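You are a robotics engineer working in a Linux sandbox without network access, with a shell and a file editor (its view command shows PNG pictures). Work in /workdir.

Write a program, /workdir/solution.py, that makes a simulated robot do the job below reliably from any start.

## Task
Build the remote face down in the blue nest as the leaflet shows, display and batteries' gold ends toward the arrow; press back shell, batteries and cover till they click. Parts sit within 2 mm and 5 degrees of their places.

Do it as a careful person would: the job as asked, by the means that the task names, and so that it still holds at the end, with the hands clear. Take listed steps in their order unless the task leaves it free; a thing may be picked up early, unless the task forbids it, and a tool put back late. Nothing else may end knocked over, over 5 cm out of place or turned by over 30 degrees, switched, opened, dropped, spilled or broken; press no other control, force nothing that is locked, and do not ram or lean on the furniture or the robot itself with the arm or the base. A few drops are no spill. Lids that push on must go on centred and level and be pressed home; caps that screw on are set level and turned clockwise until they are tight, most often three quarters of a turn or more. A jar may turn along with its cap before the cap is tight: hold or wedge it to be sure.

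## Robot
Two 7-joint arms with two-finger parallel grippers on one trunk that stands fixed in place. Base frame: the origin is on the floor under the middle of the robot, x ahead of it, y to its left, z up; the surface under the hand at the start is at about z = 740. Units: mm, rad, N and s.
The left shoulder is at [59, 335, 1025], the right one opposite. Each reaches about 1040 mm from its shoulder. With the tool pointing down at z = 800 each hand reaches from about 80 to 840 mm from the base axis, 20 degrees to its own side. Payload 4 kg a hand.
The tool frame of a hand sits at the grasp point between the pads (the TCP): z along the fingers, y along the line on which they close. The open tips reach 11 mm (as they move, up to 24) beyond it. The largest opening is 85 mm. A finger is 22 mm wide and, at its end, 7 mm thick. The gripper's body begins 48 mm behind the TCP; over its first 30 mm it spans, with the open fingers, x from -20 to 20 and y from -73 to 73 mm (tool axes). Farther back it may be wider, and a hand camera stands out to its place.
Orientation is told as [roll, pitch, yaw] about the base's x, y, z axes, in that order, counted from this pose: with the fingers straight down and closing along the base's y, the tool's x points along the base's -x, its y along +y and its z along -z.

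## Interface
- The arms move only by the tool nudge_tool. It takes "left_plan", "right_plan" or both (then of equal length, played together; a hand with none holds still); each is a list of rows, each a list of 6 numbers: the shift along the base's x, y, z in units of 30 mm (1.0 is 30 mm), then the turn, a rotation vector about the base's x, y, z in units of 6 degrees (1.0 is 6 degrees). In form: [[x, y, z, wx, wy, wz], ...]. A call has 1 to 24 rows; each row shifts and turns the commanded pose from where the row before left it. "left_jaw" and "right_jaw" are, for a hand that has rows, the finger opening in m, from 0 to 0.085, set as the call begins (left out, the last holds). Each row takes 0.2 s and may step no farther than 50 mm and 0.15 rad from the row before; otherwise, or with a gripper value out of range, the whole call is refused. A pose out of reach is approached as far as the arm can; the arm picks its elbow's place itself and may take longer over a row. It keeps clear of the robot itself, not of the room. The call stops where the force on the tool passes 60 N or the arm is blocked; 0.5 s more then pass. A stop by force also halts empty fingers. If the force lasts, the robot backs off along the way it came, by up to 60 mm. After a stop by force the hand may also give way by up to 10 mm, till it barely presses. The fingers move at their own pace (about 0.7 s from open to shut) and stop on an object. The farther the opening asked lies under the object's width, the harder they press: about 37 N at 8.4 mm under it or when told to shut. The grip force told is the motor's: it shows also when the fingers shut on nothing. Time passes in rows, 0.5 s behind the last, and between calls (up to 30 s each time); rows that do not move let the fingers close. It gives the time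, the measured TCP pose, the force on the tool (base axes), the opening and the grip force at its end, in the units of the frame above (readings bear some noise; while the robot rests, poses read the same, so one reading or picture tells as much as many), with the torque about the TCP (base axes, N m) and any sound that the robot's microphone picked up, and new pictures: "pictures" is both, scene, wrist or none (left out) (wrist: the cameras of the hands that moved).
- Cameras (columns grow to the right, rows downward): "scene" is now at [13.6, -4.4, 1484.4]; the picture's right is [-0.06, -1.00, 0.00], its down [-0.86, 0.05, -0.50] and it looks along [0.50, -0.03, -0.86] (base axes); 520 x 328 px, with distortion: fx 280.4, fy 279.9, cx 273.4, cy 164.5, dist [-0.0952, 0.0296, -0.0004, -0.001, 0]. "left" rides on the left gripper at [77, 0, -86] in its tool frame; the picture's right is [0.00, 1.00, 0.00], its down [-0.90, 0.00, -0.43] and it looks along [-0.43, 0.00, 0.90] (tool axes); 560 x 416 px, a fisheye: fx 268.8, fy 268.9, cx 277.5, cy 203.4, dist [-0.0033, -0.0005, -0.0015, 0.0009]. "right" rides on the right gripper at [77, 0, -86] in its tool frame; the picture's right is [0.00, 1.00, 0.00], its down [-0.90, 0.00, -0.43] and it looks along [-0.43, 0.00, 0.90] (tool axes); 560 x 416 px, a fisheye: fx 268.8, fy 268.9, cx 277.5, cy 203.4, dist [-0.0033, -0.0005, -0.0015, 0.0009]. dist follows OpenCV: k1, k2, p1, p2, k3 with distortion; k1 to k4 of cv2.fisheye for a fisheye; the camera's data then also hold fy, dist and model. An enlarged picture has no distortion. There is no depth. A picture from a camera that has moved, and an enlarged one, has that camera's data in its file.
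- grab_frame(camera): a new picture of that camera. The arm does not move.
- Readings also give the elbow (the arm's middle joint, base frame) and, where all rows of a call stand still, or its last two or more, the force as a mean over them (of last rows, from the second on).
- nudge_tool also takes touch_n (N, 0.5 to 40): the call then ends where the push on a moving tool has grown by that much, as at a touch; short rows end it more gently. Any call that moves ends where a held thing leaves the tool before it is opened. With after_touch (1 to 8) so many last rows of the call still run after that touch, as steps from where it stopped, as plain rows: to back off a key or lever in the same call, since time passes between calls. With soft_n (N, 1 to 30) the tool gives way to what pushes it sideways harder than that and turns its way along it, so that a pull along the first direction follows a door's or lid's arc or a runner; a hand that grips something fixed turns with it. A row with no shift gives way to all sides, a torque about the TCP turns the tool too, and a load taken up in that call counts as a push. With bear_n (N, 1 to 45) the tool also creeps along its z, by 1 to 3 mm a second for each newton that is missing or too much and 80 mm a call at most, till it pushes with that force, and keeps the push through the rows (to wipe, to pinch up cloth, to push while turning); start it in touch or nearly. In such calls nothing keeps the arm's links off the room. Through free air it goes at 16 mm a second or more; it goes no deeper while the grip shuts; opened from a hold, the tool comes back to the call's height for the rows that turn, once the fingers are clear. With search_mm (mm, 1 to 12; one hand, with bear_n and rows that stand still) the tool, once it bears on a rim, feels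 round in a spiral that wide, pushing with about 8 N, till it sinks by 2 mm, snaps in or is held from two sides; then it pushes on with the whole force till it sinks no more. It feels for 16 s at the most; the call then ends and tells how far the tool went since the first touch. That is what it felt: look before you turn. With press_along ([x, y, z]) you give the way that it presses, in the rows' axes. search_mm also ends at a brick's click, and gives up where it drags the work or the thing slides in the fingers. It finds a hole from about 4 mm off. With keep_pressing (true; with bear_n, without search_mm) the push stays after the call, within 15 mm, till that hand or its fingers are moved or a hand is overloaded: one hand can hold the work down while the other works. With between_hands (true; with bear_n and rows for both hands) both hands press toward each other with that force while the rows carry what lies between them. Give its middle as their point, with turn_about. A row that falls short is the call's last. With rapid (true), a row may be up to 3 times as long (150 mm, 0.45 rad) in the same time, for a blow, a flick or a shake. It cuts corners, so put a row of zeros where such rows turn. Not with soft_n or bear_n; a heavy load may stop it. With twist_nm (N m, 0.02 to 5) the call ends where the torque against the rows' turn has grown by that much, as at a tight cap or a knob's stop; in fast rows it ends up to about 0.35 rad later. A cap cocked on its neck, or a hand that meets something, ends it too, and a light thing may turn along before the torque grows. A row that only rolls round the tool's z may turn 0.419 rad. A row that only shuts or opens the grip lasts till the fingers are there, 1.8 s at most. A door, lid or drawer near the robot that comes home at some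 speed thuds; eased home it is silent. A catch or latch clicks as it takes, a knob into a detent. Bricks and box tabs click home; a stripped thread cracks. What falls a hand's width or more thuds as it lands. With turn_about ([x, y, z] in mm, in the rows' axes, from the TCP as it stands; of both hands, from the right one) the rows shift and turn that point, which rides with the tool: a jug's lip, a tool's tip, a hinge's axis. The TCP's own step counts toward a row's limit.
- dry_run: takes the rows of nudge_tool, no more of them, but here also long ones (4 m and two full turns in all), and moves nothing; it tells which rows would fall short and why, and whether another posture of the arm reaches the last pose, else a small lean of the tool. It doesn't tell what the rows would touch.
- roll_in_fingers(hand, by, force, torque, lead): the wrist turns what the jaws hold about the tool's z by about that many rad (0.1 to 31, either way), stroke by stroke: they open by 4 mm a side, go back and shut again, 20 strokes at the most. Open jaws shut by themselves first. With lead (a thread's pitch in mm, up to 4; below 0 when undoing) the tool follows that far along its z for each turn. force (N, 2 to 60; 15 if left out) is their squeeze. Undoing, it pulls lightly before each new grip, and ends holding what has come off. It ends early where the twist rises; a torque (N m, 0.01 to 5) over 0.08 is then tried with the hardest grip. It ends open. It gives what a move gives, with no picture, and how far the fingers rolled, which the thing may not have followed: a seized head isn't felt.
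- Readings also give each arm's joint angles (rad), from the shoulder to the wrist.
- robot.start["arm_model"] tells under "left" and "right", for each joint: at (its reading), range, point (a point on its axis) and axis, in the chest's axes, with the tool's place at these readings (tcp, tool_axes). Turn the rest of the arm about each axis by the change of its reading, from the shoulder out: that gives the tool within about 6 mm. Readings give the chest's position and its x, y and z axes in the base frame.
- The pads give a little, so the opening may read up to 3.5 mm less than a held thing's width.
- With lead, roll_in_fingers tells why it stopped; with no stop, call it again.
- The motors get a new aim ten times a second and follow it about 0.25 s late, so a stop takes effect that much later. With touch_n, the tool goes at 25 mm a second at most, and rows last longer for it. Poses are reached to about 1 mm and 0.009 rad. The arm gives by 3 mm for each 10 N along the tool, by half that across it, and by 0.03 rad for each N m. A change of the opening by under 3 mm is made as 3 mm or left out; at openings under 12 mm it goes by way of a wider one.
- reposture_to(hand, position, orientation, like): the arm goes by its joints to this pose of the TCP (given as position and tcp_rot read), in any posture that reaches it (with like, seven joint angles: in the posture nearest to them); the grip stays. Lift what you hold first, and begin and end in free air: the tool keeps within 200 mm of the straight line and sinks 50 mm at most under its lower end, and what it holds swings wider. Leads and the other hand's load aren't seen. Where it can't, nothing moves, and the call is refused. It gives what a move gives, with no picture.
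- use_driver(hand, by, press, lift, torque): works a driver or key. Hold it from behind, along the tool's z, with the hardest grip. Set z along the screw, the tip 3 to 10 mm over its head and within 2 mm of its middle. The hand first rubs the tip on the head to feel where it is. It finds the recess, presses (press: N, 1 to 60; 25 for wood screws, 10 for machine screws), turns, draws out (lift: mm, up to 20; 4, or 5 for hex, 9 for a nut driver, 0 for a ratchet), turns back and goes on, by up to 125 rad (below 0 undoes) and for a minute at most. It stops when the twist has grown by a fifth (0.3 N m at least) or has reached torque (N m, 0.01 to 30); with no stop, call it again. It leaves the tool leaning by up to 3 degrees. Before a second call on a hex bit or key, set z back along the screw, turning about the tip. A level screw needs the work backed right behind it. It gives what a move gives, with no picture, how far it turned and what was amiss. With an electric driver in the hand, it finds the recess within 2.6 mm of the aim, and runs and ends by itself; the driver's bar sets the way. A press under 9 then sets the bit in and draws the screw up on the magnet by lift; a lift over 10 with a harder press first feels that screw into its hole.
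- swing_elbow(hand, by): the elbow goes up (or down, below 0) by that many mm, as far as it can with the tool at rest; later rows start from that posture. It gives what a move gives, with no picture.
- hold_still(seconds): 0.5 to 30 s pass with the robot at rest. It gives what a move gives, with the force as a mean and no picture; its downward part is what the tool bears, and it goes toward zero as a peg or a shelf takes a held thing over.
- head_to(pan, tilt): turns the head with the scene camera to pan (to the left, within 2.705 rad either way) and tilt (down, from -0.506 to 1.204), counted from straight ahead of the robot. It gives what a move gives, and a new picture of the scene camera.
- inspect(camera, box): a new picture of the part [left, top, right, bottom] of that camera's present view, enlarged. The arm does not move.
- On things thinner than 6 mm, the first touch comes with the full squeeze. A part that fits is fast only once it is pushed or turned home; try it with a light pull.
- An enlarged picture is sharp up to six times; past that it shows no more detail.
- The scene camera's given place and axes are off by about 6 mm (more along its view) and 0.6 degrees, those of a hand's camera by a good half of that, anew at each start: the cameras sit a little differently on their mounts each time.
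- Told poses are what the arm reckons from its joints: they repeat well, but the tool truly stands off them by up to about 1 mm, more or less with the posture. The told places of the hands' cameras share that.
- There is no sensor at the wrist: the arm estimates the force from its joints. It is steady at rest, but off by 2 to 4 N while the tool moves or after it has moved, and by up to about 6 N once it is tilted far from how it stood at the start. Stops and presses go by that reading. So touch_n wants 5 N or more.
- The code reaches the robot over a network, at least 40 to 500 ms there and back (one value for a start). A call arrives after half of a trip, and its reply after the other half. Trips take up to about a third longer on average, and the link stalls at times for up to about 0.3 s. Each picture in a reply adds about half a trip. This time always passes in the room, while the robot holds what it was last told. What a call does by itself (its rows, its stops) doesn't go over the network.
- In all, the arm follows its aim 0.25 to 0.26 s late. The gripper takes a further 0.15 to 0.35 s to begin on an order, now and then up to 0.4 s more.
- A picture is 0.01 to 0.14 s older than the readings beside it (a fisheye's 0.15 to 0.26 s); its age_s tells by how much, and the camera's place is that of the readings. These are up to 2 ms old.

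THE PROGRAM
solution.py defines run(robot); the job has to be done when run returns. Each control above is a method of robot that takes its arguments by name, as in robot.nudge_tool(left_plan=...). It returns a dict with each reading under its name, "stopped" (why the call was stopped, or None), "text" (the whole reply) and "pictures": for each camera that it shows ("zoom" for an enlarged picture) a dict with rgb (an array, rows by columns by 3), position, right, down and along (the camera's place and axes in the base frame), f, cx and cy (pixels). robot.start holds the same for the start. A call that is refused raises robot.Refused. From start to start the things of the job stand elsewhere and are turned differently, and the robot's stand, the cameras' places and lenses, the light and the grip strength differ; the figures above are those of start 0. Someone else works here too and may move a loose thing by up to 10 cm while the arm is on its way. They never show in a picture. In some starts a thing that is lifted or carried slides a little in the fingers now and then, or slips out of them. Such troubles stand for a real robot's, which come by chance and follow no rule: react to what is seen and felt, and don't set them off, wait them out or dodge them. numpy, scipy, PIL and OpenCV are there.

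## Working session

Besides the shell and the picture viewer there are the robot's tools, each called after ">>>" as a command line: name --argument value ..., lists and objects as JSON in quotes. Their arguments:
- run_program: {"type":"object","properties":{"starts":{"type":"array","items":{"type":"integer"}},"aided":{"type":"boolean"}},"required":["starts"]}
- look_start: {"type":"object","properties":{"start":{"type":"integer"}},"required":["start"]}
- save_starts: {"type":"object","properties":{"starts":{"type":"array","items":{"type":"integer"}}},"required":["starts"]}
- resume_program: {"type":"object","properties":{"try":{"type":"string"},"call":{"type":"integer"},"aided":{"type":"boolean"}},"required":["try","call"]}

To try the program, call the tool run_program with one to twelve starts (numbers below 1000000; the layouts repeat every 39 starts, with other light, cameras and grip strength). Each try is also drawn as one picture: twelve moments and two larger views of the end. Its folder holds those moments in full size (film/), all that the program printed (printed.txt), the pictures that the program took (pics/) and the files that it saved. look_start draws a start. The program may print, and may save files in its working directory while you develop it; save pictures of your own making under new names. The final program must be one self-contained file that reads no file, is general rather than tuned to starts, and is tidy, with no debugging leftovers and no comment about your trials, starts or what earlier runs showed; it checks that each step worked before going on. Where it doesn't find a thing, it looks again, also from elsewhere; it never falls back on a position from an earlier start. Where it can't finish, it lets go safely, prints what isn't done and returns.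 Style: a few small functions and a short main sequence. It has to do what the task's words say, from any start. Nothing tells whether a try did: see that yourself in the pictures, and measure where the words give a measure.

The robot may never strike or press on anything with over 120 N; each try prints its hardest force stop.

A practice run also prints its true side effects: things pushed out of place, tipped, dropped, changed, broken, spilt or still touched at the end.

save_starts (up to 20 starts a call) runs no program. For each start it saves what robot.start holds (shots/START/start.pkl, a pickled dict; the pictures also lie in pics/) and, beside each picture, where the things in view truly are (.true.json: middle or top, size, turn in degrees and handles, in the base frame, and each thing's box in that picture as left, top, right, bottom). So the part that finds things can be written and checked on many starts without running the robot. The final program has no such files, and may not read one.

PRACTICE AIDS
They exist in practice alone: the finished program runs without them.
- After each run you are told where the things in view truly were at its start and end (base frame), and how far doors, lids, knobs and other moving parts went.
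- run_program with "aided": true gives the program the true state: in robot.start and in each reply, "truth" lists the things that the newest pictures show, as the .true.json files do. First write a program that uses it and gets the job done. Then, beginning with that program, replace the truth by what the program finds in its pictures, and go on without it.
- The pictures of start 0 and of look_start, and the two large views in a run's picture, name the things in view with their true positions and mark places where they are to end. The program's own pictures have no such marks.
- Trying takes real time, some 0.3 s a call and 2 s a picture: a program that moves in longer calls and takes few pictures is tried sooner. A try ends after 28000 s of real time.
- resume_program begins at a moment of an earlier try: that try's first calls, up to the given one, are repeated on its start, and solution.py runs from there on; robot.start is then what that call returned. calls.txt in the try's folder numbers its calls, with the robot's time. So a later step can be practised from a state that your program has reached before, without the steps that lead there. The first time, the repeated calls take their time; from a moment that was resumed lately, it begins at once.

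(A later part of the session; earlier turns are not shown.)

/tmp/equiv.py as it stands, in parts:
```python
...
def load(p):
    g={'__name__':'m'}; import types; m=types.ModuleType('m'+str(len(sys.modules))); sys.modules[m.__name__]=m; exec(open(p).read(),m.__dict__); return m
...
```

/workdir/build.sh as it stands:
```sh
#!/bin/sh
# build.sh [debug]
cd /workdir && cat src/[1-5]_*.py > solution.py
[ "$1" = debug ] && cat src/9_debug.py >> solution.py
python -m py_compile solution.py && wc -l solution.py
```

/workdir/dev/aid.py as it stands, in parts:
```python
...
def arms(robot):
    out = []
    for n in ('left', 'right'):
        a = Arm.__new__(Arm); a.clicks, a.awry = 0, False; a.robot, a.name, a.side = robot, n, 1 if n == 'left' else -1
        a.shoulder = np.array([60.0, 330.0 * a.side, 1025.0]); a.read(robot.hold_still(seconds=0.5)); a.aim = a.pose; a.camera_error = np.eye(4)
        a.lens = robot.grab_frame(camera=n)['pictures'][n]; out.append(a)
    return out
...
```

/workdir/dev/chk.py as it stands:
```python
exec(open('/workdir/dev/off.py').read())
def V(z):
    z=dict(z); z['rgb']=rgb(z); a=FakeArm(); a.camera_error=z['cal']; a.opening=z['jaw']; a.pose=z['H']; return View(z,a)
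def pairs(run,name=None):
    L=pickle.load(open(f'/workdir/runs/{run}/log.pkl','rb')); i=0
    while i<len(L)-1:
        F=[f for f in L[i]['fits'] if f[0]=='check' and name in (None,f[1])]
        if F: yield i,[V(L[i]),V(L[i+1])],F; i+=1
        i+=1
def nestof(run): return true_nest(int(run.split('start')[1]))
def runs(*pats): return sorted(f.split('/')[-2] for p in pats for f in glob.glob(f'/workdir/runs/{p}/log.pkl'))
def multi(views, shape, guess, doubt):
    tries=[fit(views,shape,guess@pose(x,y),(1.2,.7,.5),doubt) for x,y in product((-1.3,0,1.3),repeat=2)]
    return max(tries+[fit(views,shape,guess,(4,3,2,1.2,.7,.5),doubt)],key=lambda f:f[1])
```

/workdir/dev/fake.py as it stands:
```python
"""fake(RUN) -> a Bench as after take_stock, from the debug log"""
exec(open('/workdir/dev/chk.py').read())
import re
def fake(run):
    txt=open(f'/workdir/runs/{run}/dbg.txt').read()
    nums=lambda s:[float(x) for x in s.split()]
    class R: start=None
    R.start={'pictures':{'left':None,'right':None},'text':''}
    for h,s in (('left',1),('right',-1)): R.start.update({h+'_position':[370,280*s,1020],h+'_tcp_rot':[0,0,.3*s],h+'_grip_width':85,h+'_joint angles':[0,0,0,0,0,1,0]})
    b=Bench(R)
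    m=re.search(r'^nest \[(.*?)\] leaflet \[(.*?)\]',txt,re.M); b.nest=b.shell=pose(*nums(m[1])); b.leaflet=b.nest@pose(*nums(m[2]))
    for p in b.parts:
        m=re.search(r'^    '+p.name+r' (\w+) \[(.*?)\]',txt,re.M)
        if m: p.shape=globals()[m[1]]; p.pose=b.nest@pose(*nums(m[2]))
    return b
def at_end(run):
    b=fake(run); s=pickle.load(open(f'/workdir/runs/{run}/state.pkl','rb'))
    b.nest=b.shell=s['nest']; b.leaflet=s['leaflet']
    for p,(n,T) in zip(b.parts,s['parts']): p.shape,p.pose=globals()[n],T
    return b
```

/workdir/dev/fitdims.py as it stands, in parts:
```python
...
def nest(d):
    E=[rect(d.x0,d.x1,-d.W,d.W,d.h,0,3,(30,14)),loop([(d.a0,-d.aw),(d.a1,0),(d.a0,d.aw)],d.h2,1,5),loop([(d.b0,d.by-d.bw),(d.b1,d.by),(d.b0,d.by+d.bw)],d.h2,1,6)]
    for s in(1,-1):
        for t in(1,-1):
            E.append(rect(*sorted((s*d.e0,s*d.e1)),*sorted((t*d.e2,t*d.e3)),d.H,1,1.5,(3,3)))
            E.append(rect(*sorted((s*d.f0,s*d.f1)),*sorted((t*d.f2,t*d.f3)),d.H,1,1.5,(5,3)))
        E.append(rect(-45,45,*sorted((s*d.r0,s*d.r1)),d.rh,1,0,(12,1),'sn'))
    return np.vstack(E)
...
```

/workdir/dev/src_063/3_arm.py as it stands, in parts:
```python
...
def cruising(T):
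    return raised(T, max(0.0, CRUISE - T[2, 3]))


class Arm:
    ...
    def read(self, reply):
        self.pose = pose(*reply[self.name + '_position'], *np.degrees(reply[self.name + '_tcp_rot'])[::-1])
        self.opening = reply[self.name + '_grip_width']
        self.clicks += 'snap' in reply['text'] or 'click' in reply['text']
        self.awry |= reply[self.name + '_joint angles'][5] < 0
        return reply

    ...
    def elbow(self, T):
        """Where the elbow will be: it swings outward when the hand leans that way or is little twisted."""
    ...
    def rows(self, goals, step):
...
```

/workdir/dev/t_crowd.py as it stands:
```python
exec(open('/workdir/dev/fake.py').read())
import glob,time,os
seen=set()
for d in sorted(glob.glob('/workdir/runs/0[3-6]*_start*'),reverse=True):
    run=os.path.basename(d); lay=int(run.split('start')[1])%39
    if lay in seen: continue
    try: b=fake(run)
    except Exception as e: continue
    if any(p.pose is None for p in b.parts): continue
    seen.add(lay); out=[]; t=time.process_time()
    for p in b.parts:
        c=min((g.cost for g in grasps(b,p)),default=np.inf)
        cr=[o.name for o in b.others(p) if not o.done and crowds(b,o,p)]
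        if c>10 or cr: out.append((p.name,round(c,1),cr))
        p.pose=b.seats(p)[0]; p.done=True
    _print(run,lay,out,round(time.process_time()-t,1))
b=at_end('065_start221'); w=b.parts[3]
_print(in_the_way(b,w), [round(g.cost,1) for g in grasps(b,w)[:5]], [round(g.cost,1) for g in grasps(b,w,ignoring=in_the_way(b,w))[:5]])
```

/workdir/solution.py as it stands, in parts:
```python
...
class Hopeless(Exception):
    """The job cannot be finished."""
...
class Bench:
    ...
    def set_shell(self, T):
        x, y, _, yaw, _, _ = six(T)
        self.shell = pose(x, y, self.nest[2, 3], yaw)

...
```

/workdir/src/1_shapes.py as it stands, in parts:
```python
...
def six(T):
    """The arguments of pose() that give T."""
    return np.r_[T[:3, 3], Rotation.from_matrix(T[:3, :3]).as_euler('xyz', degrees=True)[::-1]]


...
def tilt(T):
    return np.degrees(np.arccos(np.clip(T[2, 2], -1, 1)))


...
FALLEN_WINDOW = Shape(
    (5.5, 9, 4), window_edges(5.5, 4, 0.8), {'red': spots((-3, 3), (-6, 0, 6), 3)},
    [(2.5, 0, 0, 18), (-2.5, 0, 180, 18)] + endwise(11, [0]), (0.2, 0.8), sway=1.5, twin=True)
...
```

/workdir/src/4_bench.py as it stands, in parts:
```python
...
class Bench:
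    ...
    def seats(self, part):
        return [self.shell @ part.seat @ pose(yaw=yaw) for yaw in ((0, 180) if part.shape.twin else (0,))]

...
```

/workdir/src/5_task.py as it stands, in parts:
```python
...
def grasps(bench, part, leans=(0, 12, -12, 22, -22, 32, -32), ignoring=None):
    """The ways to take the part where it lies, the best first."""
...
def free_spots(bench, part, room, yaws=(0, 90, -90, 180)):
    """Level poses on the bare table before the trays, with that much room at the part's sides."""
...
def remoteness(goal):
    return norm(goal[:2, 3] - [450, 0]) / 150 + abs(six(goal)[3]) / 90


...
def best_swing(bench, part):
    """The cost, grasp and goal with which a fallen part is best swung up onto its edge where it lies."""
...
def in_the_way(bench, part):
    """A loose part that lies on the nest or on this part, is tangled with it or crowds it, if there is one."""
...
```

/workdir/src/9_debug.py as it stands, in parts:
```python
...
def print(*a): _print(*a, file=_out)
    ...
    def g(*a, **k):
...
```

```bash
cd /workdir && sed -i 's/_print/print/g' dev/t_crowd.py && python dev/t_crowd.py 2>&1 | cut -c1-260
```

```text
065_start224 29 [] 1.8
065_start223 28 [] 2.4
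065_start222 27 [] 2.4
065_start221 26 [] 1.5
065_start220 25 [('infrared window', np.float64(17.9), [])] 1.8
065_start219 24 [('battery cover', np.float64(255.3), [])] 1.8
065_start218 23 [] 1.8
064_start203 8 [] 2.6
064_start195 0 [] 1.6
064_start188 32 [] 1.8
064_start172 16 [('keypad', np.float64(16.6), [])] 2.0
064_start170 14 [('display', np.float64(15.0), [])] 1.1
064_start167 11 [('display', np.float64(21.8), ['circuit board']), ('battery cover', np.float64(438.2), [])] 2.2
060_start163 7 [('infrared window', np.float64(20.2), [])] 1.5
059_start59 20 [] 3.5
059_start58 19 [] 1.3
059_start57 18 [] 1.9
059_start56 17 [('front shell', np.float64(31.4), [])] 3.2
059_start54 15 [] 2.3
059_start52 13 [] 2.5
059_start108 30 [] 2.0
058_start77 38 [('front shell', np.float64(67.3), [])] 2.0
058_start74 35 [] 2.0
041_start37 37 [] 2.0
041_start36 36 [] 1.5
041_start1 1 [('keypad', np.float64(29.4), [])] 2.2
040_start34 34 [('infrared window', np.float64(14.3), [])] 1.7
040_start33 33 [] 2.9
040_start31 31 [('front shell', np.float64(17.7), [])] 2.2
039_start21 21 [] 1.9
038_start9 9 [] 1.9
038_start6 6 [] 1.1
038_start5 5 [] 1.5
038_start4 4 [] 1.6
038_start12 12 [] 3.0
038_start10 10 [] 1.9
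037_start3 3 [] 1.8
037_start22 22 [('front shell', np.float64(10.8), [])] 3.4
037_start2 2 [] 0.9
Part(name='front shell', upright=Shape(size=(76.55, 25.3, 4.6), edges=array([[-68.53, -25.3 ,   0.  , ...,   0.  ,  -1.  ,   1.  ],
       [-64.5 , -25.3 ,   0.  , ...,   0.  ,  -1.  ,   1.  ],
       [-60.47, -25.3 ,   0.  , ...,   0.  ,  -1.  ,   1.  ],
       ...,
       [-39.99,  18.23,   2.  , ...,  -0.  ,  -1.  ,   1.  ],
       [-43.19,  15.  ,   2.  , ...,   1.  ,   0.  ,   1.  ],
       [-43.19,  10.52,   2.  , ...,   1.  ,   0.  ,   1.  ]], shape=(224, 7)), colours={'white': [(-70, -17, 2), (-70, 0, 2), (-70, 17, 2), (-62, -17, 2), (-62, 0, 2), (-62, 17, 2), (-54, -17, 2), (-54, 0, 2), (-54, 17, 2), (22, -17, 2), (22, 0, 2), (22, 17, 
       [-76.5,  76.5, -25.3,   0. ,   2. ],
       [-76.5,  76.5,  23.6,  25.3,   4.6],
       [-76.5,  76.5, -25.3, -23.6,   4.6],
       [-76.5, -74.8,   0. ,  25.3,   4.6],
       [-76.5, -74.8, -25.3,   0. ,   4.6],
       [ 69. ,  76.5,   0. ,  25.3,   4.6],
       [ 69. ,  76.5, -25.3,   0. ,   4.6],
       [ 44. ,  54. ,  21.7,  23.6,   8.4],
       [ 44. ,  54. , -23.6, -21.7,   8.4],
       [-61. , -51. ,  21.7,  23.6,   8.4],
       [-61. , -51. , -23.6, -21.7,   8.4],
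       [-66. , -60.5,  10. ,  16. ,   8.4],
       [-66. , -60.5, -16. , -10. ,   8.4]]), sway=10.0, bob=5.0, hollow=0.0, least=0.42, twin=False, rolls=False), seat=array([[1., 0., 0., 0.],
       [0., 1., 0., 0.],
       [0., 0., 1., 0.],
       [0., 0., 0., 1.]]), proud=0.0, drop=0.0, covers=(), shape=Shape(size=(76.55, 25.3, 4.6), edges=array([[-68.53, -25.3 ,   0.  , ...,   0.  ,  -1.  ,   1.  ],
       [-64.5 , -25.3 ,   0.  , ...,   0.  ,  -1.  ,   1.  ],
       [-60.47, -25.3 ,   0.  , ...,   0.  ,  -1.  ,   1.  ],
       ...,
       [-39.99,  18.23,   2.  , ...,  -0.  ,  -1.  ,   1.  ],
       [-43.19,  15.  ,   2.  , ...,   1.  ,   0.  ,   1.  ],
       [-43.19,  10.52,   2.  , ...,   1.  ,   0.  ,   1.  ]], shape=(224, 7)), colours={'white': [(-70, -17, 2), (-70, 0, 2), (-70, 17, 2), (-62, -17, 2), (-62, 0, 2), (-62, 17, 2), (-54, -17, 2), (-54, 0, 2), (-54, 17, 2), (22, -17, 2), (22, 0, 2), (22, 17, 
       [-76.5,  76.5, -25.3,   0. ,   2. ],
       [-76.5,  76.5,  23.6,  25.3,   4.6],
       [-76.5,  76.5, -25.3, -23.6,   4.6],
       [-76.5, -74.8,   0. ,  25.3,   4.6],
       [-76.5, -74.8, -25.3,   0. ,   4.6],
       [ 69. ,  76.5,   0. ,  25.3,   4.6],
       [ 69. ,  76.5, -25.3,   0. ,   4.6],
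       [ 44. ,  54. ,  21.7,  23.6,   8.4],
       [ 44. ,  54. , -23.6, -21.7,   8.4],
       [-61. , -51. ,  21.7,  23.6,   8.4],
       [-61. , -51. , -23.6, -21.7,   8.4],
       [-66. , -60.5,  10. ,  16. ,   8.4],
       [-66. , -60.5, -16. , -10. ,   8.4]]), sway=10.0, bob=5.0, hollow=0.0, least=0.42, twin=False, rolls=False), pose=array([[  1.  ,   0.  ,   0.  , 624.97],
       [ -0.  ,   1.  ,  -0.01, 159.67],
       [ -0.  ,   0.01,   1.  , 751.94],
       [  0.  ,   0.  ,   0.  ,   1.  ]]), done=False, clicked=False, coaxed=0, settled=0, viewpoint=0, failed=[]) [np.float64(0.3), np.float64(0.3), np.float64(0.4), np.float64(1.3), np.float64(1.3)] [np.float64(0.3), np.float64(0.3), np.float64(0.4), np.floa
```

```bash
cd /workdir && cat dev/resume.py dev/e_flip.py; sed -n 95,137p runs/065_start221/dbg.txt | cut -c1-190; cat > /tmp/t.py <<'EOF'
exec(open('/workdir/dev/fake.py').read())
b=at_end('065_start221'); w=b.parts[3]
for p in b.parts[:3]: p.done=True
o=in_the_way(b,w)
print(o and o.name, [(round(g.cost,1),g.width) for g in grasps(b,w)[:5]], [(round(g.cost,1),g.width) for g in grasps(b,w,ignoring=o)[:5]])
for p in b.parts: print(p.name, six(inv(b.nest)@p.pose).round(1))
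EOF
python /tmp/t.py | cut -c1-400
```

```text
# appended after the debug build: RUN, SETUP(bench) must be defined before
import re
_init = Arm.__init__
def _init2(self, robot, name):
    start = robot.hold_still(seconds=0.5); start['pictures'] = robot.grab_frame(camera=name)['pictures']
    class R: pass
    R.start = start
    _init(self, R, name); self.robot = robot
Arm.__init__ = _init2
def take_stock(b, shift):
    B[0] = b
    st = pickle.load(open(f'/workdir/runs/{RUN}/state.pkl', 'rb')); txt = open(f'/workdir/runs/{RUN}/dbg.txt').read()
    b.nest = b.shell = st['nest']; b.leaflet = st['leaflet']
    for a, c in zip(b.arms, st['cal']): a.camera_error = c
    for p in b.parts:
        m = re.search(r'^    ' + p.name + r' (\w+) \[(.*?)\]', txt, re.M)
        if m: p.shape = globals()[m[1]]; p.pose = b.nest @ pose(*map(float, m[2].split()))
    print('nest', six(b.nest), 'leaflet', _rel(b.leaflet))
    SETUP(b)
RUN='061_start156'
def SETUP(b):
    st = pickle.load(open(f'/workdir/runs/{RUN}/state.pkl', 'rb'))
    for p, (n, T) in zip(b.parts, st['parts']):
        p.shape, p.pose = globals()[n], T
    f, d = b.parts[0], b.parts[1]
    f.done = True; b.set_shell(f.pose)
    d.shape = DISPLAY; d.pose = b.nest @ pose(-129, -121, -11.4, -49)
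    X = replace(DISPLAY, grips=UPTURNED_DISPLAY.grips, hold=UPTURNED_DISPLAY.hold)
    NAMES[id(X)] = 'DISPLAY'; SWING[X] = 105
    for i in range(3):
        d.shape = DISPLAY
        locate(b, d)
        if d.shape is not DISPLAY: break
        d.shape = X
        attempt(b, stand_up, d); attempt(b, recover)
    print('=========== flipped on purpose')
_advance = advance
COUNT = [0]
def advance(bench, part):
    COUNT[0] += 1
    if part is bench.parts[2] or bench.parts[1].done or COUNT[0] > 7: raise Hopeless('enough')
    _advance(bench, part)
_survey = survey
SURV = [0]
def survey(*a):
    SURV[0] += 1
    if SURV[0] > 2: raise Hopeless('enough surveys')
    return _survey(*a)
locate infrared window 
      fit check WINDOW [44, 45] q0.93 [   6.  -258.1   -6.9 -167.5    2.     1. ] d [ 0.2  0.1  2.  -1.7 -0.6  0.2]
      => infrared window WINDOW [   6.  -258.1   -6.9 -167.5    2.     1. ] 
pick infrared window ('left', array([-0. ,  0. , 29.9,  0. ,  0. , -0. ]), 18, np.float64(0.4))
      fit pick WINDOW [46] q1.00 [   5.7 -258.2   -6.9 -167.5    2.     1. ] d [ 0.3 -0.   0.   0.   0.  -0. ]
      mv l t292 [   4.6 -258.1   22.2 -167.2    2.3    1. ] miss [-0.  -0.2 -0. ] F [-0.7, 0.1, 0.3] w 24.0 0.1   
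      mv l t294 [   4.6 -258.1   22.6 -167.2    2.3    1. ] miss  F [-0.8, 0.0, 0.0] w 18.0 18.6   
insert  
      fit measure_grip WINDOW [47] q1.00 [71.1  0.1 27.6  0.  -0.2  0. ] d [-1.6 -0.  -0.1  0.  -0.  -0. ]
      fit measure_grip WINDOW [47] q0.68 [70.8  0.1 27.6  0.  -0.3  0. ] d [-1.8 -0.  -0.   0.1 -0.1 -0. ]
      fit drift NEST [47] q0.93 [ 0.2 -0.2 -0.4  0.   0.   0. ] d [ 0.2 -0.2 -0.4  0.   0.   0. ]
      fit measure_grip WINDOW [48] q1.00 [72.9  0.1 12.8  0.  -0.2  0. ] d [ 0.  0. -0.  0. -0. -0.]
      fit measure_grip WINDOW [48] q1.00 [72.9  0.1 12.8  0.1 -0.4  0. ] d [ 0.   0.  -0.   0.  -0.1 -0. ]
      fit drift NEST [48] q0.89 [ 0.4 -0.2 -0.2  0.   0.   0. ] d [ 0.4 -0.2 -0.2  0.   0.   0. ]
      mv l t311 [75.4 -0.2 36.3  0.4  0.5  0. ] miss [0.9 0.3 6.8] F [-1.3, 1.3, 2.0] w 18.0 18.8 stopped in row 4 (left hand): the force on the tool changed by as much as was asked; the c  
      mv l t315 [74.5 -0.9 36.2  0.4  0.6  0.1] miss [-0.  -0.4  6.7] F [-1.5, 1.7, 1.3] w 18.0 18.5 stopped in row 4 (left hand): the force on the tool changed by as much as was asked; the 
      mv l t319 [74.3 -0.5 36.1  0.3  0.   0. ] miss [-0.8 -0.   6.6] F [-1.3, 1.2, 2.2] w 18.0 18.7 stopped in row 4 (left hand): the force on the tool changed by as much as was asked; the 
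      mv l t323 [74.6 -0.4 36.1  0.4  0.3  0. ] miss [0.7 0.1 6.6] F [-0.3, 2.7, 2.3] w 18.0 18.3 stopped in row 4 (left hand): the force on the tool changed by as much as was asked; the c  
      mv l t327 [74.2  0.2 36.2  0.   0.5 -0.1] miss [-0.3 -0.   6.7] F [-1.1, 1.4, 2.7] w 18.0 18.8 stopped in row 4 (left hand): the force on the tool changed by as much as was asked; the 
      mv l t331 [74.9 -1.1 36.3  0.5  0.5 -0.1] miss [0.4 0.1 6.8] F [-1.2, 2.4, 1.5] w 18.0 17.9 stopped in row 4 (left hand): the force on the tool changed by as much as was asked; the c  
      mv l t335 [75.3 -0.  36.3  0.1  0.5 -0. ] miss [ 0.2 -0.2  6.8] F [-1.5, 2.0, 1.8] w 18.0 18.3 stopped in row 4 (left hand): the force on the tool changed by as much as was asked; the 
      mv l t339 [75.3 -1.2 36.1  0.6  0.3 -0. ] miss [ 0.2 -0.   6.6] F [-0.7, 2.3, 1.4] w 18.0 18.6 stopped in row 4 (left hand): the force on the tool changed by as much as was asked; the 
      mv l t343 [73.4 -0.1 33.4  0.1  0.3  0. ] miss [-0.5 -0.3  3.9] F [-0.7, 1.1, 0.3] w 18.0 18.5 stopped in row 4 (left hand): the force on the tool changed by as much as was asked; the 
      mv l t347 [74.7 -1.1 36.1  0.1  0.5  0. ] miss [0.8 0.1 6.6] F [-0.5, 1.0, 0.6] w 18.0 18.3 stopped in row 4 (left hand): the force on the tool changed by as much as was asked; the c  
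      mv l t351 [76.4 -0.3 36.1  0.3  0.3  0.1] miss [0.7 0.2 6.6] F [-1.1, 1.1, 1.6] w 18.0 18.4 stopped in row 4 (left hand): the force on the tool changed by as much as was asked; the c  
      mv l t355 [73.9 -0.5 35.8  0.4  0.3  0. ] miss [ 0.6 -0.   6.3] F [-1.0, 1.1, 0.4] w 18.0 18.4 stopped in row 4 (left hand): the force on the tool changed by as much as was asked; the 
      mv l t359 [76.3  0.2 36.   0.3  0.1 -0. ] miss [ 0.6 -0.   6.5] F [-0.8, 1.3, 0.5] w 18.0 18.3 stopped in row 4 (left hand): the force on the tool changed by as much as was asked; the 
      mv l t363 [75.7 -1.7 36.   0.4  0.5 -0.1] miss [-0.  -0.5  6.5] F [-0.4, 1.6, 2.6] w 18.0 18.7 stopped in row 4 (left hand): the force on the tool changed by as much as was asked; the 
      mv l t367 [73.   0.6 33.2  0.4  0.5 -0.1] miss [-0.3  0.4  3.7] F [-1.2, 0.3, 0.8] w 18.0 18.9 stopped in row 4 (left hand): the force on the tool changed by as much as was asked; the 
      mv l t371 [74.  -1.6 36.   0.   0.2  0.2] miss [ 0.7 -0.4  6.5] F [0.0, 1.3, 0.8] w 18.0 18.6 stopped in row 4 (left hand): the force on the tool changed by as much as was asked; the c
Setback: the infrared window did not go into its slot
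set_aside infrared window 
      mv l t376 [-53.6 -86.3  71.9   0.2   0.5  -0. ] miss [109.6  73.9  32.3] F [-2.3, 0.8, 0.7] w 11.6 0.0 stopped in row 6 (left hand): the held thing left the tool; the commanded pose is
Setback: the left arm did not get through: stopped in row 6 (left hand): the held thing left the tool; the commanded pose is now the measured one
locate infrared window 
      fit check WINDOW [49, 50] q0.33 [-59.2 -87.8   3.9 -10.5  -0.1  -0.1] d [ -3.8  -1.5   9.9 -10.5  -0.1  -0.1]
      fit check FALLEN_WINDOW [49, 50] q0.96 [-57.4 -79.4 -11.5 168.3  -0.5   1.3] d [-0.  -0.  -0.2 -0.1 -0.3  0.6]
      fit check WINDOW [49, 50] q0.55 [-60.3 -72.6 -16.8  80.6   0.3   0.2] d [ 0.1  0.  -0.1 -1.3  0.2  0.1]
      fit check WINDOW [49, 50] q0.37 [-54.5 -86.4 -13.5  77.7   0.4   0.1] d [ 0.1 -0.  -0.1  2.   0.2  0. ]
      => infrared window FALLEN_WINDOW [-57.4 -79.4 -11.5 168.3  -0.5   1.3] 
stand_up infrared window 
  set_aside infrared window 
    pick infrared window ('left', array([  4.1,   0.4,  41.9,   0. , -12. ,   0. ]), 18, np.float64(5802.4))
None [(np.float64(0.3), 11), (np.float64(0.3), 11), (np.float64(0.4), 11), (np.float64(1.3), 11), (np.float64(1.3), 11)] [(np.float64(0.3), 11), (np.float64(0.3), 11), (np.float64(0.4), 11), (np.float64(1.3), 11), (np.float64(1.3), 11)]
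front shell [ 0.4 -0.4 -0.1  0.   0.2  0.3]
display [45.4 -0.2  0.3 -0.9 -0.7  0.7]
keypad [-13.1  -0.4  -0.4   0.2  -0.   -0.3]
infrared window [-58.6 -79.5 -11.7 169.   -1.    6.5]
circuit board [ 21.8 306.7  -0.4 -18.    0.1   0.5]
back shell [  15.4 -107.9   -6.4   10.3    0.     2.5]
first battery [ -46.9 -290.8    5.5   -0.    -0.6   -0.3]
second battery [ -47.1 -215.8    4.7    0.1   -0.4   -0.1]
battery cover [ 106.  -417.6  -10.2  116.8   -2.1    6.7]
```

```bash
cd /workdir && awk '$2>370 && $2<385' runs/065_start221/calls.txt && cat > dev/e_221.py <<'EOF'
RUN='065_start221'
def SETUP(b):
    st = pickle.load(open(f'/workdir/runs/{RUN}/state.pkl', 'rb'))
    for p, (n, T) in zip(b.parts, st['parts']):
        p.shape, p.pose = globals()[n], T
    for p in b.parts[:3]: p.done = True
    b.set_shell(b.parts[0].pose)
_advance = advance
def advance(bench, part):
    if part is bench.parts[4]: raise Hopeless('enough')
    _advance(bench, part)
EOF
./build.sh debug; cat dev/resume.py dev/e_221.py >> solution.py
```

```text
200 371.3 s nudge_tool
201 372.5 s nudge_tool
202 373.8 s nudge_tool
203 375.8 s nudge_tool
204 377.0 s nudge_tool
205 380.3 s nudge_tool
206 380.4 s inspect
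207 382.5 s nudge_tool
208 382.6 s inspect
1692 solution.py
```

>>> resume_program --try "065_start221" --call 204

```text
start 221: the program ran to its end; ended at 560 s after 85 calls; force stops 0; side effects: none; picture: runs/066_start221/film.png
truly, at the start (base frame, mm): front shell middle [450.0, 209.0, 744.0], turned -38.0 degrees; rubber keypad middle [503.0, 342.0, 745.0], turned 147.0 degrees; display middle [676.0, 379.0, 754.0], turned -93.0 degrees; circuit board middle [647.0, 467.0, 758.0], turned -108.0 degrees; infrared window middle [630.0, -98.0, 749.0], turned -78.0 degrees; back shell middle [640.0, 52.0, 754.0], turned -80.0 degrees; small battery middle [577.0, -56.0, 757.0], turned -90.0 degrees; small battery middle [577.0, -131.0, 757.0], turned -90.0 degrees; battery cover middle [730.0, -257.0, 743.0], turned 26.0 degrees
truly, at the end (base frame, mm): front shell middle [625.0, 160.0, 756.0], turned -90.0 degrees; rubber keypad middle [612.0, 160.0, 754.0], turned -90.0 degrees; display middle [670.0, 160.0, 755.0], turned -90.0 degrees; circuit board middle [647.0, 467.0, 758.0], turned -108.0 degrees; infrared window middle [698.0, 160.0, 759.0], turned -89.0 degrees; back shell middle [640.0, 52.0, 754.0], turned -79.0 degrees; small battery middle [577.0, -56.0, 757.0], turned -90.0 degrees; small battery middle [577.0, -131.0, 757.0], turned -90.0 degrees; battery cover middle [730.0, -257.0, 743.0], turned 26.0 degrees
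Not in place: circuit board, back shell, first battery, seco
```

```bash
cd /workdir && cut -c1-170 runs/066_start221/dbg.txt
```

```text
nest [624.58 160.1  752.    -0.13   0.     0.  ] leaflet [162.5 -64.9 -10.5   0.1   0.    0. ]
locate infrared window 
      fit check FALLEN_WINDOW [0, 1] q0.97 [-57.6 -79.6 -11.4 167.5  -0.8   6.9] d [-1.1 -0.1  0.3 -1.5  0.1  0.3]
      => infrared window FALLEN_WINDOW [-57.6 -79.6 -11.4 167.5  -0.8   6.9] 
stand_up infrared window 
  set_aside infrared window 
    pick infrared window ('left', array([-0. , -1.4, 25.8, 90. , 12. , -0. ]), 11, np.float64(0.3))
      fit pick FALLEN_WINDOW [2] q0.78 [-58.  -79.7 -11.4 167.5  -0.8   6.9] d [ 0.4  0.2 -0.  -0.   0.  -0. ]
      mv l t401 [ -57.   -76.    13.  -102.6    5.2   -0.7] miss [-0.3 -0.6 -0.4] F [0.3, 0.6, 0.3] w 16.8 0.1   
      mv l t403 [ -56.7  -75.9   14.  -102.6    5.2   -0.7] miss  F [0.9, 0.9, 2.4] w 10.9 26.7   
      mv l t418 [-200.3  -91.1   15.4    0.2   11.9    0.2] miss [ 0.4 -0.5  4.7] F [-1.0, 1.0, -0.3] w 10.9 25.8 stopped in row 13 (left hand): the force on the tool cha
      mv l t420 [-200.2  -91.    15.5    0.1   11.9   -0.3] miss  F [-0.6, 0.8, -1.1] w 15.6 0.0   
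locate infrared window 
      fit check FALLEN_WINDOW [3, 4] q0.93 [-199.5  -91.3  -11.7  -87.2   -0.5   -0.8] d [ 0.8  0.3  0.3  2.7 -0.5 -0.8]
      => infrared window FALLEN_WINDOW [-199.5  -91.3  -12.   -87.2   -0.5   -0.8] 
stand_up infrared window 
  pick infrared window ('right', array([19.3, -0. , 18.4,  0. , 68. ,  0. ]), 18, np.float64(18.5))
      mv r t438 [-218.5 -125.1   83.7  -82.4   64.1   -0. ] miss [-20.3 -14.6  37.1] F [0.5, 1.3, 0.7] w 40.5 0.1 stopped in row 22 (right hand): the arm was blocked (upp
Setback: the right arm did not get through: stopped in row 22 (right hand): the arm was blocked (upper arm on something outside); the commanded pose is now the measured o
locate infrared window 
      fit check FALLEN_WINDOW [5, 6] q0.88 [-199.4  -91.7  -12.   -87.6   -0.2   -1.7] d [ 0.4  0.1 -0.  -0.5  0.4 -1. ]
      => infrared window FALLEN_WINDOW [-199.4  -91.7  -12.   -87.6   -0.2   -1.7] 
stand_up infrared window 
  set_aside infrared window 
    pick infrared window ('left', array([ 0. , -0. , 24.8, 90. ,  0. ,  0. ]), 11, np.float64(0.1))
      fit pick FALLEN_WINDOW [7] q0.90 [-199.1  -91.3  -12.   -87.6   -0.2   -1.7] d [-0.4  0.3  0.   0.  -0.  -0. ]
      mv l t459 [-198.3  -91.4   12.3    2.2    1.8   -0.3] miss [ 0.1 -0.3  0.2] F [-0.4, 0.8, 1.8] w 17.2 0.2   
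      mv l t461 [-198.4  -91.5   12.3    2.2    1.7   -0.1] miss  F [-0.4, 1.9, 1.9] w 10.9 25.7   
      mv l t473 [-234.4  -90.9   12.9  179.9   -0.1    0.2] miss [ 0.4 -0.3  3.6] F [-0.9, 1.4, 1.3] w 10.9 26.1 stopped in row 13 (left hand): the force on the tool chan
      mv l t474 [-234.4  -90.9   12.9  179.9   -0.1    0.2] miss  F [-0.8, 1.1, 0.3] w 16.0 0.1   
locate infrared window 
      fit check FALLEN_WINDOW [8, 9] q0.89 [-234.8  -91.2  -11.5   89.2   -0.4   -0.5] d [-0.6 -0.   0.5 -0.9 -0.4 -0.5]
      => infrared window FALLEN_WINDOW [-234.9  -91.1  -12.    89.2   -0.4   -0.5] 
stand_up infrared window 
  pick infrared window ('right', array([-19.3,  -0. ,  18.4, 180. ,  68. ,   0. ]), 18, np.float64(18.4))
      fit pick FALLEN_WINDOW [10] q1.00 [-234.1  -91.7  -12.    89.2   -0.4   -0.5] d [-0.5 -0.8 -0.   0.  -0.   0. ]
      mv r t499 [-233.9 -111.7    7.2  -88.9   68.6    2. ] miss [ 0.6 -0.6  1.6] F [2.6, -1.3, 6.4] w 24.0 0.3   
      mv r t501 [-233.8 -111.3    7.2  -89.5   68.6    1.5] miss  F [2.7, -1.0, 5.3] w 18.0 18.3   
      mv r t510 [-234.5  -76.1   16.   -91.   -14.4    0.5] miss [0.4 0.4 3.7] F [-2.6, -1.8, 1.2] w 18.0 18.3 stopped in row 13 (right hand): the force on the tool chang
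      mv r t512 [-234.5  -76.1   16.   -91.   -14.4    0.5] miss  F [-2.6, -1.6, 0.4] w 23.1 0.1   
locate infrared window 
      fit check WINDOW [11, 12] q1.00 [-235.   -90.   -11.7   88.4   -2.1   -0.9] d [ 1.1  0.1  0.3 -0.9 -1.6 -0.3]
      => infrared window WINDOW [-235.   -90.1  -12.    88.4   -2.1   -0.9] 
pick infrared window ('left', array([-0. ,  0. , 29.9,  0. ,  0. , -0. ]), 18, np.float64(-0.1))
      fit pick WINDOW [13] q0.89 [-234.9  -90.1  -12.    88.2   -2.1   -0.9] d [-0.  -0.2  0.  -0.1  0.   0. ]
      mv l t533 [-235.5  -91.3   16.3   88.3   -2.1   -0.8] miss [-0.1 -0.2 -0.9] F [-1.7, 1.4, -0.3] w 23.6 0.2   
      mv l t535 [-235.4  -91.4   16.6   88.3   -2.1   -0.9] miss  F [-1.7, 1.4, -0.3] w 18.0 18.6   
insert  
      fit measure_grip WINDOW [14] q1.00 [72.4 -0.2 28.5 -0.2  0.3 -0.2] d [ 0.3 -0.   0.  -0.1  0.   0. ]
      fit measure_grip WINDOW [14] q1.00 [72.3 -0.2 28.7 -0.6  0.8 -0.2] d [ 0.1 -0.   0.2 -0.5  0.6  0. ]
      fit drift NEST [14] q0.99 [ 0.2 -0.2 -0.3  0.   0.   0. ] d [ 0.2 -0.2 -0.3  0.   0.   0. ]
      fit measure_grip WINDOW [15] q1.00 [73.   0.2 12.3  0.1  0.1  0.2] d [ 0.1 -0.   0.  -0.1  0.   0. ]
      fit measure_grip WINDOW [15] q1.00 [72.9  0.2 12.4 -0.2  0.6  0.2] d [-0.   0.   0.2 -0.4  0.5  0. ]
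      fit drift NEST [15] q0.87 [ 0.4  0.  -0.4  0.   0.   0. ] d [ 0.4  0.  -0.4  0.   0.   0. ]
      mv l t548 [72.5 -0.3 30.5  0.4 -0.2  0.1] miss [0.1 0.  2.4] F [-1.6, 1.7, 2.0] w 18.0 18.7   
      mv l t549 [72.1 -0.2 30.5  0.4 -0.1  0.1] miss [-0.3  0.1  0. ] F [-1.6, 1.5, -0.5] w 18.0 19.0   
      mv l t551 [72.2 -0.2 30.5  0.4 -0.1  0.1] miss  F [-1.4, 1.2, -1.5] w 23.1 0.1   
locate infrared window 
      fit drift NEST [16, 17] q0.89 [ 0.3 -0.1 -0.3  0.   0.  -0.1] d [ 0.3 -0.1 -0.3  0.   0.  -0.1]
      fit follow_shell RIM [16, 17] q0.94 [ 0.3 -0.4 -0.3  0.   0.  -0. ] d [-0.3  0.1  0.   0.  -0.   0. ]
      fit follow_shell RIM [16, 17] q0.94 [ 0.3 -0.4 -0.3  0.  -0.   0.4] d [ 0.  -0.  -2.   0.  -1.6  0.5]
      fit follow_shell RIM [16, 17] q0.94 [ 0.3 -0.4 -0.3  0.  -0.   0.4] d [-0.1 -0.  -2.   0.   1.4  0.5]
      fit check WINDOW [16, 17] q0.80 [72.5 -0.9  1.9  0.2 -0.7 -0.1] d [-0.6 -0.5 -0.1  0.1 -0.8 -0.1]
      fit drift NEST [16, 17] q0.89 [ 0.3 -0.1 -0.3  0.   0.  -0.1] d [ 0.3 -0.1 -0.3  0.   0.  -0.1]
      => infrared window WINDOW [72.2 -0.8  2.3  0.2 -0.8 -0. ] off [-0.1 -0.5  0.3  0.1 -0.8 -0. ]
Giving up: enough
Not in place: circuit board, back shell, first battery, second battery, battery cover
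cpu 8 MB 137 pictures 18 done ['front shell', 'display', 'keypad', 'infrared window']
```

```bash
cd /workdir && grep -l "was blocked" runs/05[7-9]_*/dbg.txt runs/06*/dbg.txt | while read f; do echo $f; grep "mv.*was blocked" $f | cut -c1-220; done; cat > /tmp/t.py <<'EOF'
exec(open('/workdir/dev/fake.py').read())
np.set_printoptions(suppress=True,linewidth=200)
b=at_end('065_start221')
M=pickle.load(open('/workdir/runs/066_start221/moves.pkl','rb'))
for h,T,e,j,n in M:
    a=b.arms[h=='right']
    if tilt(T)>40: print(h,six(T).round(),'elbow',np.round(e),'model',a.elbow(T).round(),'wall',round(615-a.side*(e[1]-n[1,3])),j)
EOF
python /tmp/t.py
```

```text
runs/066_start221/dbg.txt
      mv r t438 [-218.5 -125.1   83.7  -82.4   64.1   -0. ] miss [-20.3 -14.6  37.1] F [0.5, 1.3, 0.7] w 40.5 0.1 stopped in row 22 (right hand): the arm was blocked (upper arm on something outside); the   
right [406.  36. 836. -83.  64.   0.] elbow [ 415. -406. 1237.] model [ 413. -384. 1249.] wall 49 [-0.192, 1.051, -0.611, 2.021, -1.358, 0.613, 2.873]
right [389.  50. 798. -90.  68.   1.] elbow [ 360.  -82. 1184.] model [ 445. -368. 1191.] wall 373 [0.707, 1.175, 0.574, 2.19, -1.998, 1.731, 3.054]
right [390.  50. 787. -89.  68.   2.] elbow [ 360.  -72. 1166.] model [ 450. -369. 1178.] wall 383 [0.726, 1.22, 0.595, 2.178, -2.028, 1.77, 3.061]
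right [390.  49. 759. -89.  69.   2.] elbow [ 363.  -57. 1127.] model [ 461. -370. 1147.] wall 398 [0.749, 1.316, 0.616, 2.142, -2.079, 1.833, 3.065]
right [390.  49. 759. -90.  69.   1.] elbow [ 363.  -57. 1128.] model [ 461. -369. 1148.] wall 398 [0.749, 1.316, 0.614, 2.143, -2.08, 1.833, 3.061]
right [390.  49. 769. -90.  69.   1.] elbow [ 361.  -58. 1138.] model [ 457. -369. 1158.] wall 397 [0.752, 1.288, 0.623, 2.159, -2.066, 1.827, 3.056]
```

```bash
cd /workdir && cat > dev/t_swing.py <<'EOF'
exec(open('/workdir/dev/fake.py').read())
import glob,time,os
np.set_printoptions(suppress=True,linewidth=200)
seen=set(); rows=[]
for d in sorted(glob.glob('/workdir/runs/0[3-6]*_start*'),reverse=True):
    run=os.path.basename(d); lay=int(run.split('start')[1])%39
    if lay in seen: continue
    try: b=fake(run)
    except Exception as e: continue
    if any(p.pose is None for p in b.parts): continue
    seen.add(lay); rows.append((b.nest[1,3],lay,b))
rows.sort(key=lambda r:r[0])
for y,lay,b in rows[::3]+rows[-2:]:
    for p in b.parts[:3]: p.pose=b.seats(p)[0]; p.done=True
    w=b.parts[3]; w.shape=FALLEN_WINDOW
    res=[]
    for T in free_spots(b,w,22,(90,-90)):
        c,g,goal=best_swing(b,replace(w,pose=T))
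        if c<25:
            H=T@g.hand; a=g.arm
            wall=lambda T: round(615-a.side*(a.elbow(T)[1]-b.nest[1,3]))
            res.append((round(float(c),1),a.name[0],int(T[0,3]),int(T[1,3]),wall(H),wall(cruising(H)),round(float(remoteness(T)),1)))
    ok=[r for r in res if r[0]<19]
    print(lay,six(b.nest)[:2].round(),len(ok),'chosen',min(ok,key=lambda r:r[-1],default=None),'best',min(res,default=None))
EOF
python dev/t_swing.py; cat > /tmp/t.py <<'EOF'
exec(open('/workdir/dev/fake.py').read())
import glob
b=at_end('065_start221')
for f in sorted(glob.glob('/workdir/runs/05[89]*/moves.pkl')+glob.glob('/workdir/runs/06[045]*/moves.pkl')):
    M=pickle.load(open(f,'rb')); W=[]
    for h,T,e,j,n in M:
        if n is None: continue
        a=b.arms[h=='right']
        try: m=round(615-a.side*(a.elbow(T)[1]-n[1,3]))
        except: m=None
        W.append((round(615-a.side*(e[1]-n[1,3])),m,h,round(tilt(T))))
    print(f.split('/')[-2],round(M[-1][4][1,3]),min(W,key=lambda w:w[0]))
EOF
python /tmp/t.py
```

```text
5 [675. -90.] 54 chosen (16.5, 'l', 369, -35, 119, 117, 1.6) best (15.1, 'l', 404, 315, 595, 591, 3.1)
31 [625.  10.] 36 chosen (15.7, 'l', 460, 0, 178, 176, 1.1) best (15.1, 'l', 390, 315, 698, 694, 3.1)
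6 [676.  10.] 36 chosen (15.7, 'l', 440, 35, 140, 140, 1.2) best (15.1, 'l', 405, 315, 695, 691, 3.1)
2 [625.  10.] 28 chosen (15.7, 'l', 459, 0, 178, 176, 1.1) best (15.1, 'l', 389, 315, 699, 694, 3.1)
38 [624.  60.] 44 chosen (17.3, 'r', 424, 0, 106, 104, 1.2) best (15.1, 'l', 389, 315, 749, 744, 3.1)
0 [676.  60.] 84 chosen (17.3, 'r', 441, 0, 107, 105, 1.1) best (15.1, 'l', 406, 315, 745, 741, 3.1)
13 [675.  60.] 48 chosen (17.4, 'r', 405, 0, 104, 103, 1.3) best (15.1, 'l', 405, 315, 746, 742, 3.1)
1 [625.  60.] 36 chosen (17.4, 'r', 424, 0, 105, 103, 1.2) best (15.1, 'l', 389, 315, 749, 745, 3.1)
11 [625.  61.] 38 chosen (15.7, 'l', 425, 35, 188, 188, 1.3) best (15.1, 'l', 390, 315, 749, 745, 3.1)
22 [676. 110.] 88 chosen (18.2, 'r', 440, 35, 94, 91, 1.2) best (15.1, 'l', 405, 315, 795, 791, 3.1)
16 [625. 110.] 56 chosen (18.2, 'r', 424, 35, 94, 91, 1.3) best (15.1, 'l', 389, 315, 799, 794, 3.1)
14 [725. 111.] 98 chosen (15.6, 'l', 420, 70, 202, 204, 1.5) best (15.1, 'l', 420, 315, 793, 789, 3.1)
26 [625. 160.] 74 chosen (18.9, 'r', 424, 70, 84, 79, 1.5) best (15.1, 'l', 389, 315, 849, 844, 3.1)
34 [675. 160.] 86 chosen (15.6, 'l', 475, 70, 265, 265, 1.5) best (15.1, 'l', 405, 315, 846, 842, 3.1)
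27 [626. 162.] 70 chosen (18.6, 'r', 390, 70, 88, 84, 1.6) best (15.1, 'l', 390, 315, 850, 846, 3.1)
058_start117 59 (175, 179, 'right', 0)
058_start124 60 (168, 157, 'right', 0)
058_start125 60 (174, 204, 'right', 1)
058_start69 60 (170, 165, 'right', 0)
058_start74 160 (112, 122, 'right', 0)
058_start77 60 (168, 164, 'right', 0)
058_start89 59 (160, 203, 'right', 0)
059_start108 61 (163, 162, 'right', 0)
059_start52 60 (138, 163, 'right', 0)
059_start54 10 (204, 201, 'right', 0)
059_start56 -40 (188, 179, 'left', 0)
059_start57 110 (144, 152, 'right', 0)
059_start58 10 (190, 174, 'left', 0)
059_start59 60 (173, 183, 'right', 0)
060_start131 110 (150, 164, 'right', 0)
060_start133 111 (140, 140, 'right', 0)
060_start140 -41 (174, 247, 'left', 22)
060_start149 110 (141, 151, 'right', 0)
060_start156 60 (166, 173, 'right', 0)
060_start163 61 (179, 172, 'right', 0)
060_start164 60 (171, 168, 'right', 0)
064_start167 61 (170, 159, 'right', 0)
064_start170 111 (136, 189, 'left', 69)
064_start172 110 (140, 140, 'right', 0)
064_start179 -40 (200, 183, 'left', 0)
064_start188 110 (136, 150, 'right', 0)
064_start195 60 (171, 180, 'right', 0)
064_start203 60 (172, 166, 'right', 0)
065_start218 -39 (188, 174, 'left', 0)
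065_start219 110 (143, 151, 'right', 0)
065_start220 10 (51, 178, 'left', 68)
065_start221 160 (112, 78, 'right', 0)
065_start222 162 (110, 126, 'right', 0)
065_start223 10 (208, 194, 'right', 0)
065_start224 110 (142, 155, 'right', 0)
```

```bash
cd /workdir && cat > /tmp/t.py <<'EOF'
exec(open('/workdir/dev/fake.py').read())
import glob
np.set_printoptions(suppress=True,linewidth=200)
b=at_end('065_start221')
for f in sorted(glob.glob('/workdir/runs/0*/moves.pkl')):
    M=pickle.load(open(f,'rb')); W=[]
    for i,(h,T,e,j,n) in enumerate(M):
        if n is None or tilt(T)<55: continue
        a=b.arms[h=='right']
        if tilt(M[i-1][1])<55 or M[i-1][0]!=h or i+1==len(M) or tilt(M[i+1][1])<55:
            try: m=a.elbow(T).round()
            except: m=None
            print(f.split('/')[-2],i,h[0],six(T).round(),'out' if a.side*T[1,2]>0 else 'in','elbow',np.round(e),'model',m,'wall',round(615-a.side*(e[1]-n[1,3])),np.round(j,1))
EOF
python /tmp/t.py
```

```text
036_start25 107 l [ 399.    0.  798. -179.   70.    1.] in elbow [ 272.   -2. 1174.] model [-130.  -37. 1106.] wall 626 [ 1.   1.2 -0.5  2.2 -1.3 -1.7 -0. ]
036_start25 111 l [ 399.   -1.  773. -179.   70.    1.] in elbow [ 254.  -19. 1158.] model [-129.  -42. 1081.] wall 644 [ 1.1  1.3 -0.4  2.1 -1.3 -1.7 -0.1]
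037_start25 131 r [ 400.    0.  799. -180.   69.    2.] in elbow [ 215.   16. 1207.] model [-125.   37. 1115.] wall 621 [ 1.2  1.1 -0.3  2.1 -1.3 -1.5 -0. ]
037_start25 173 r [ 427.   24.  904. -178.   71.    2.] in elbow [ 183.  -45. 1309.] model [-107.   11. 1206.] wall 560 [ 1.2  0.8 -0.2  2.1 -1.4 -1.4  0.2]
038_start25 85 l [456.  19. 799.  91.  68.   1.] out elbow [ 413.  534. 1128.] model [ 427.  446. 1196.] wall 90 [-0.5  1.3 -0.8  2.  -1.1  0.4  2.8]
038_start25 89 l [455.  20. 770.  90.  68.   0.] out elbow [ 411.  559. 1067.] model [ 439.  448. 1165.] wall 66 [-0.6  1.5 -0.9  1.9 -0.8  0.3  2.7]
063_start156 12 l [520. 193. 798. -93.  68.  -1.] in elbow [ 251.  -41. 1081.] model [ 242.  -47. 1067.] wall 716 [ 1.1  1.4  0.9  1.1  0.1  1.5 -2.1]
063_start156 16 l [520. 193. 768. -93.  67.  -2.] in elbow [ 258.  -40. 1059.] model [ 251.  -45. 1047.] wall 715 [ 1.1  1.5  0.9  1.1  0.1  1.5 -2.1]
063_start156 47 l [509. 195. 798. -93.  69.  -3.] in elbow [ 212.  -62. 1001.] model [ 240.  -49. 1061.] wall 737 [ 1.2  1.6  1.3  1.1 -0.3  1.6 -1.9]
063_start156 51 l [509. 195. 770. -93.  69.  -3.] in elbow [218. -58. 986.] model [ 247.  -47. 1043.] wall 733 [ 1.2  1.6  1.2  1.1 -0.3  1.6 -1.9]
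064_start170 168 l [562. 156. 797.  89.  68.  -0.] out elbow [ 379.  588. 1120.] model [ 400.  536. 1163.] wall 138 [-0.7  1.4 -0.8  1.5 -0.5  0.9  2.2]
064_start170 172 l [561. 156. 769.  90.  69.  -0.] out elbow [ 383.  590. 1095.] model [ 408.  537. 1140.] wall 136 [-0.7  1.4 -0.8  1.5 -0.5  0.8  2.3]
065_start220 96 l [441.  19. 799.  91.  68.   1.] out elbow [ 400.  574. 1073.] model [ 427.  447. 1195.] wall 51 [-0.6  1.5 -1.   2.  -0.6  0.2  2.4]
065_start220 100 l [442.  19. 770.  90.  67.   0.] out elbow [ 403.  572. 1049.] model [ 438.  446. 1169.] wall 53 [-0.6  1.5 -1.   2.  -0.6  0.2  2.5]
066_start221 14 r [406.  36. 836. -83.  64.   0.] out elbow [ 415. -406. 1237.] model [ 413. -384. 1249.] wall 49 [-0.2  1.1 -0.6  2.  -1.4  0.6  2.9]
066_start221 30 r [389.  50. 798. -90.  68.   1.] out elbow [ 360.  -82. 1184.] model [ 445. -368. 1191.] wall 373 [ 0.7  1.2  0.6  2.2 -2.   1.7  3.1]
066_start221 34 r [390.  49. 769. -90.  69.   1.] out elbow [ 361.  -58. 1138.] model [ 457. -369. 1158.] wall 397 [ 0.8  1.3  0.6  2.2 -2.1  1.8  3.1]
```

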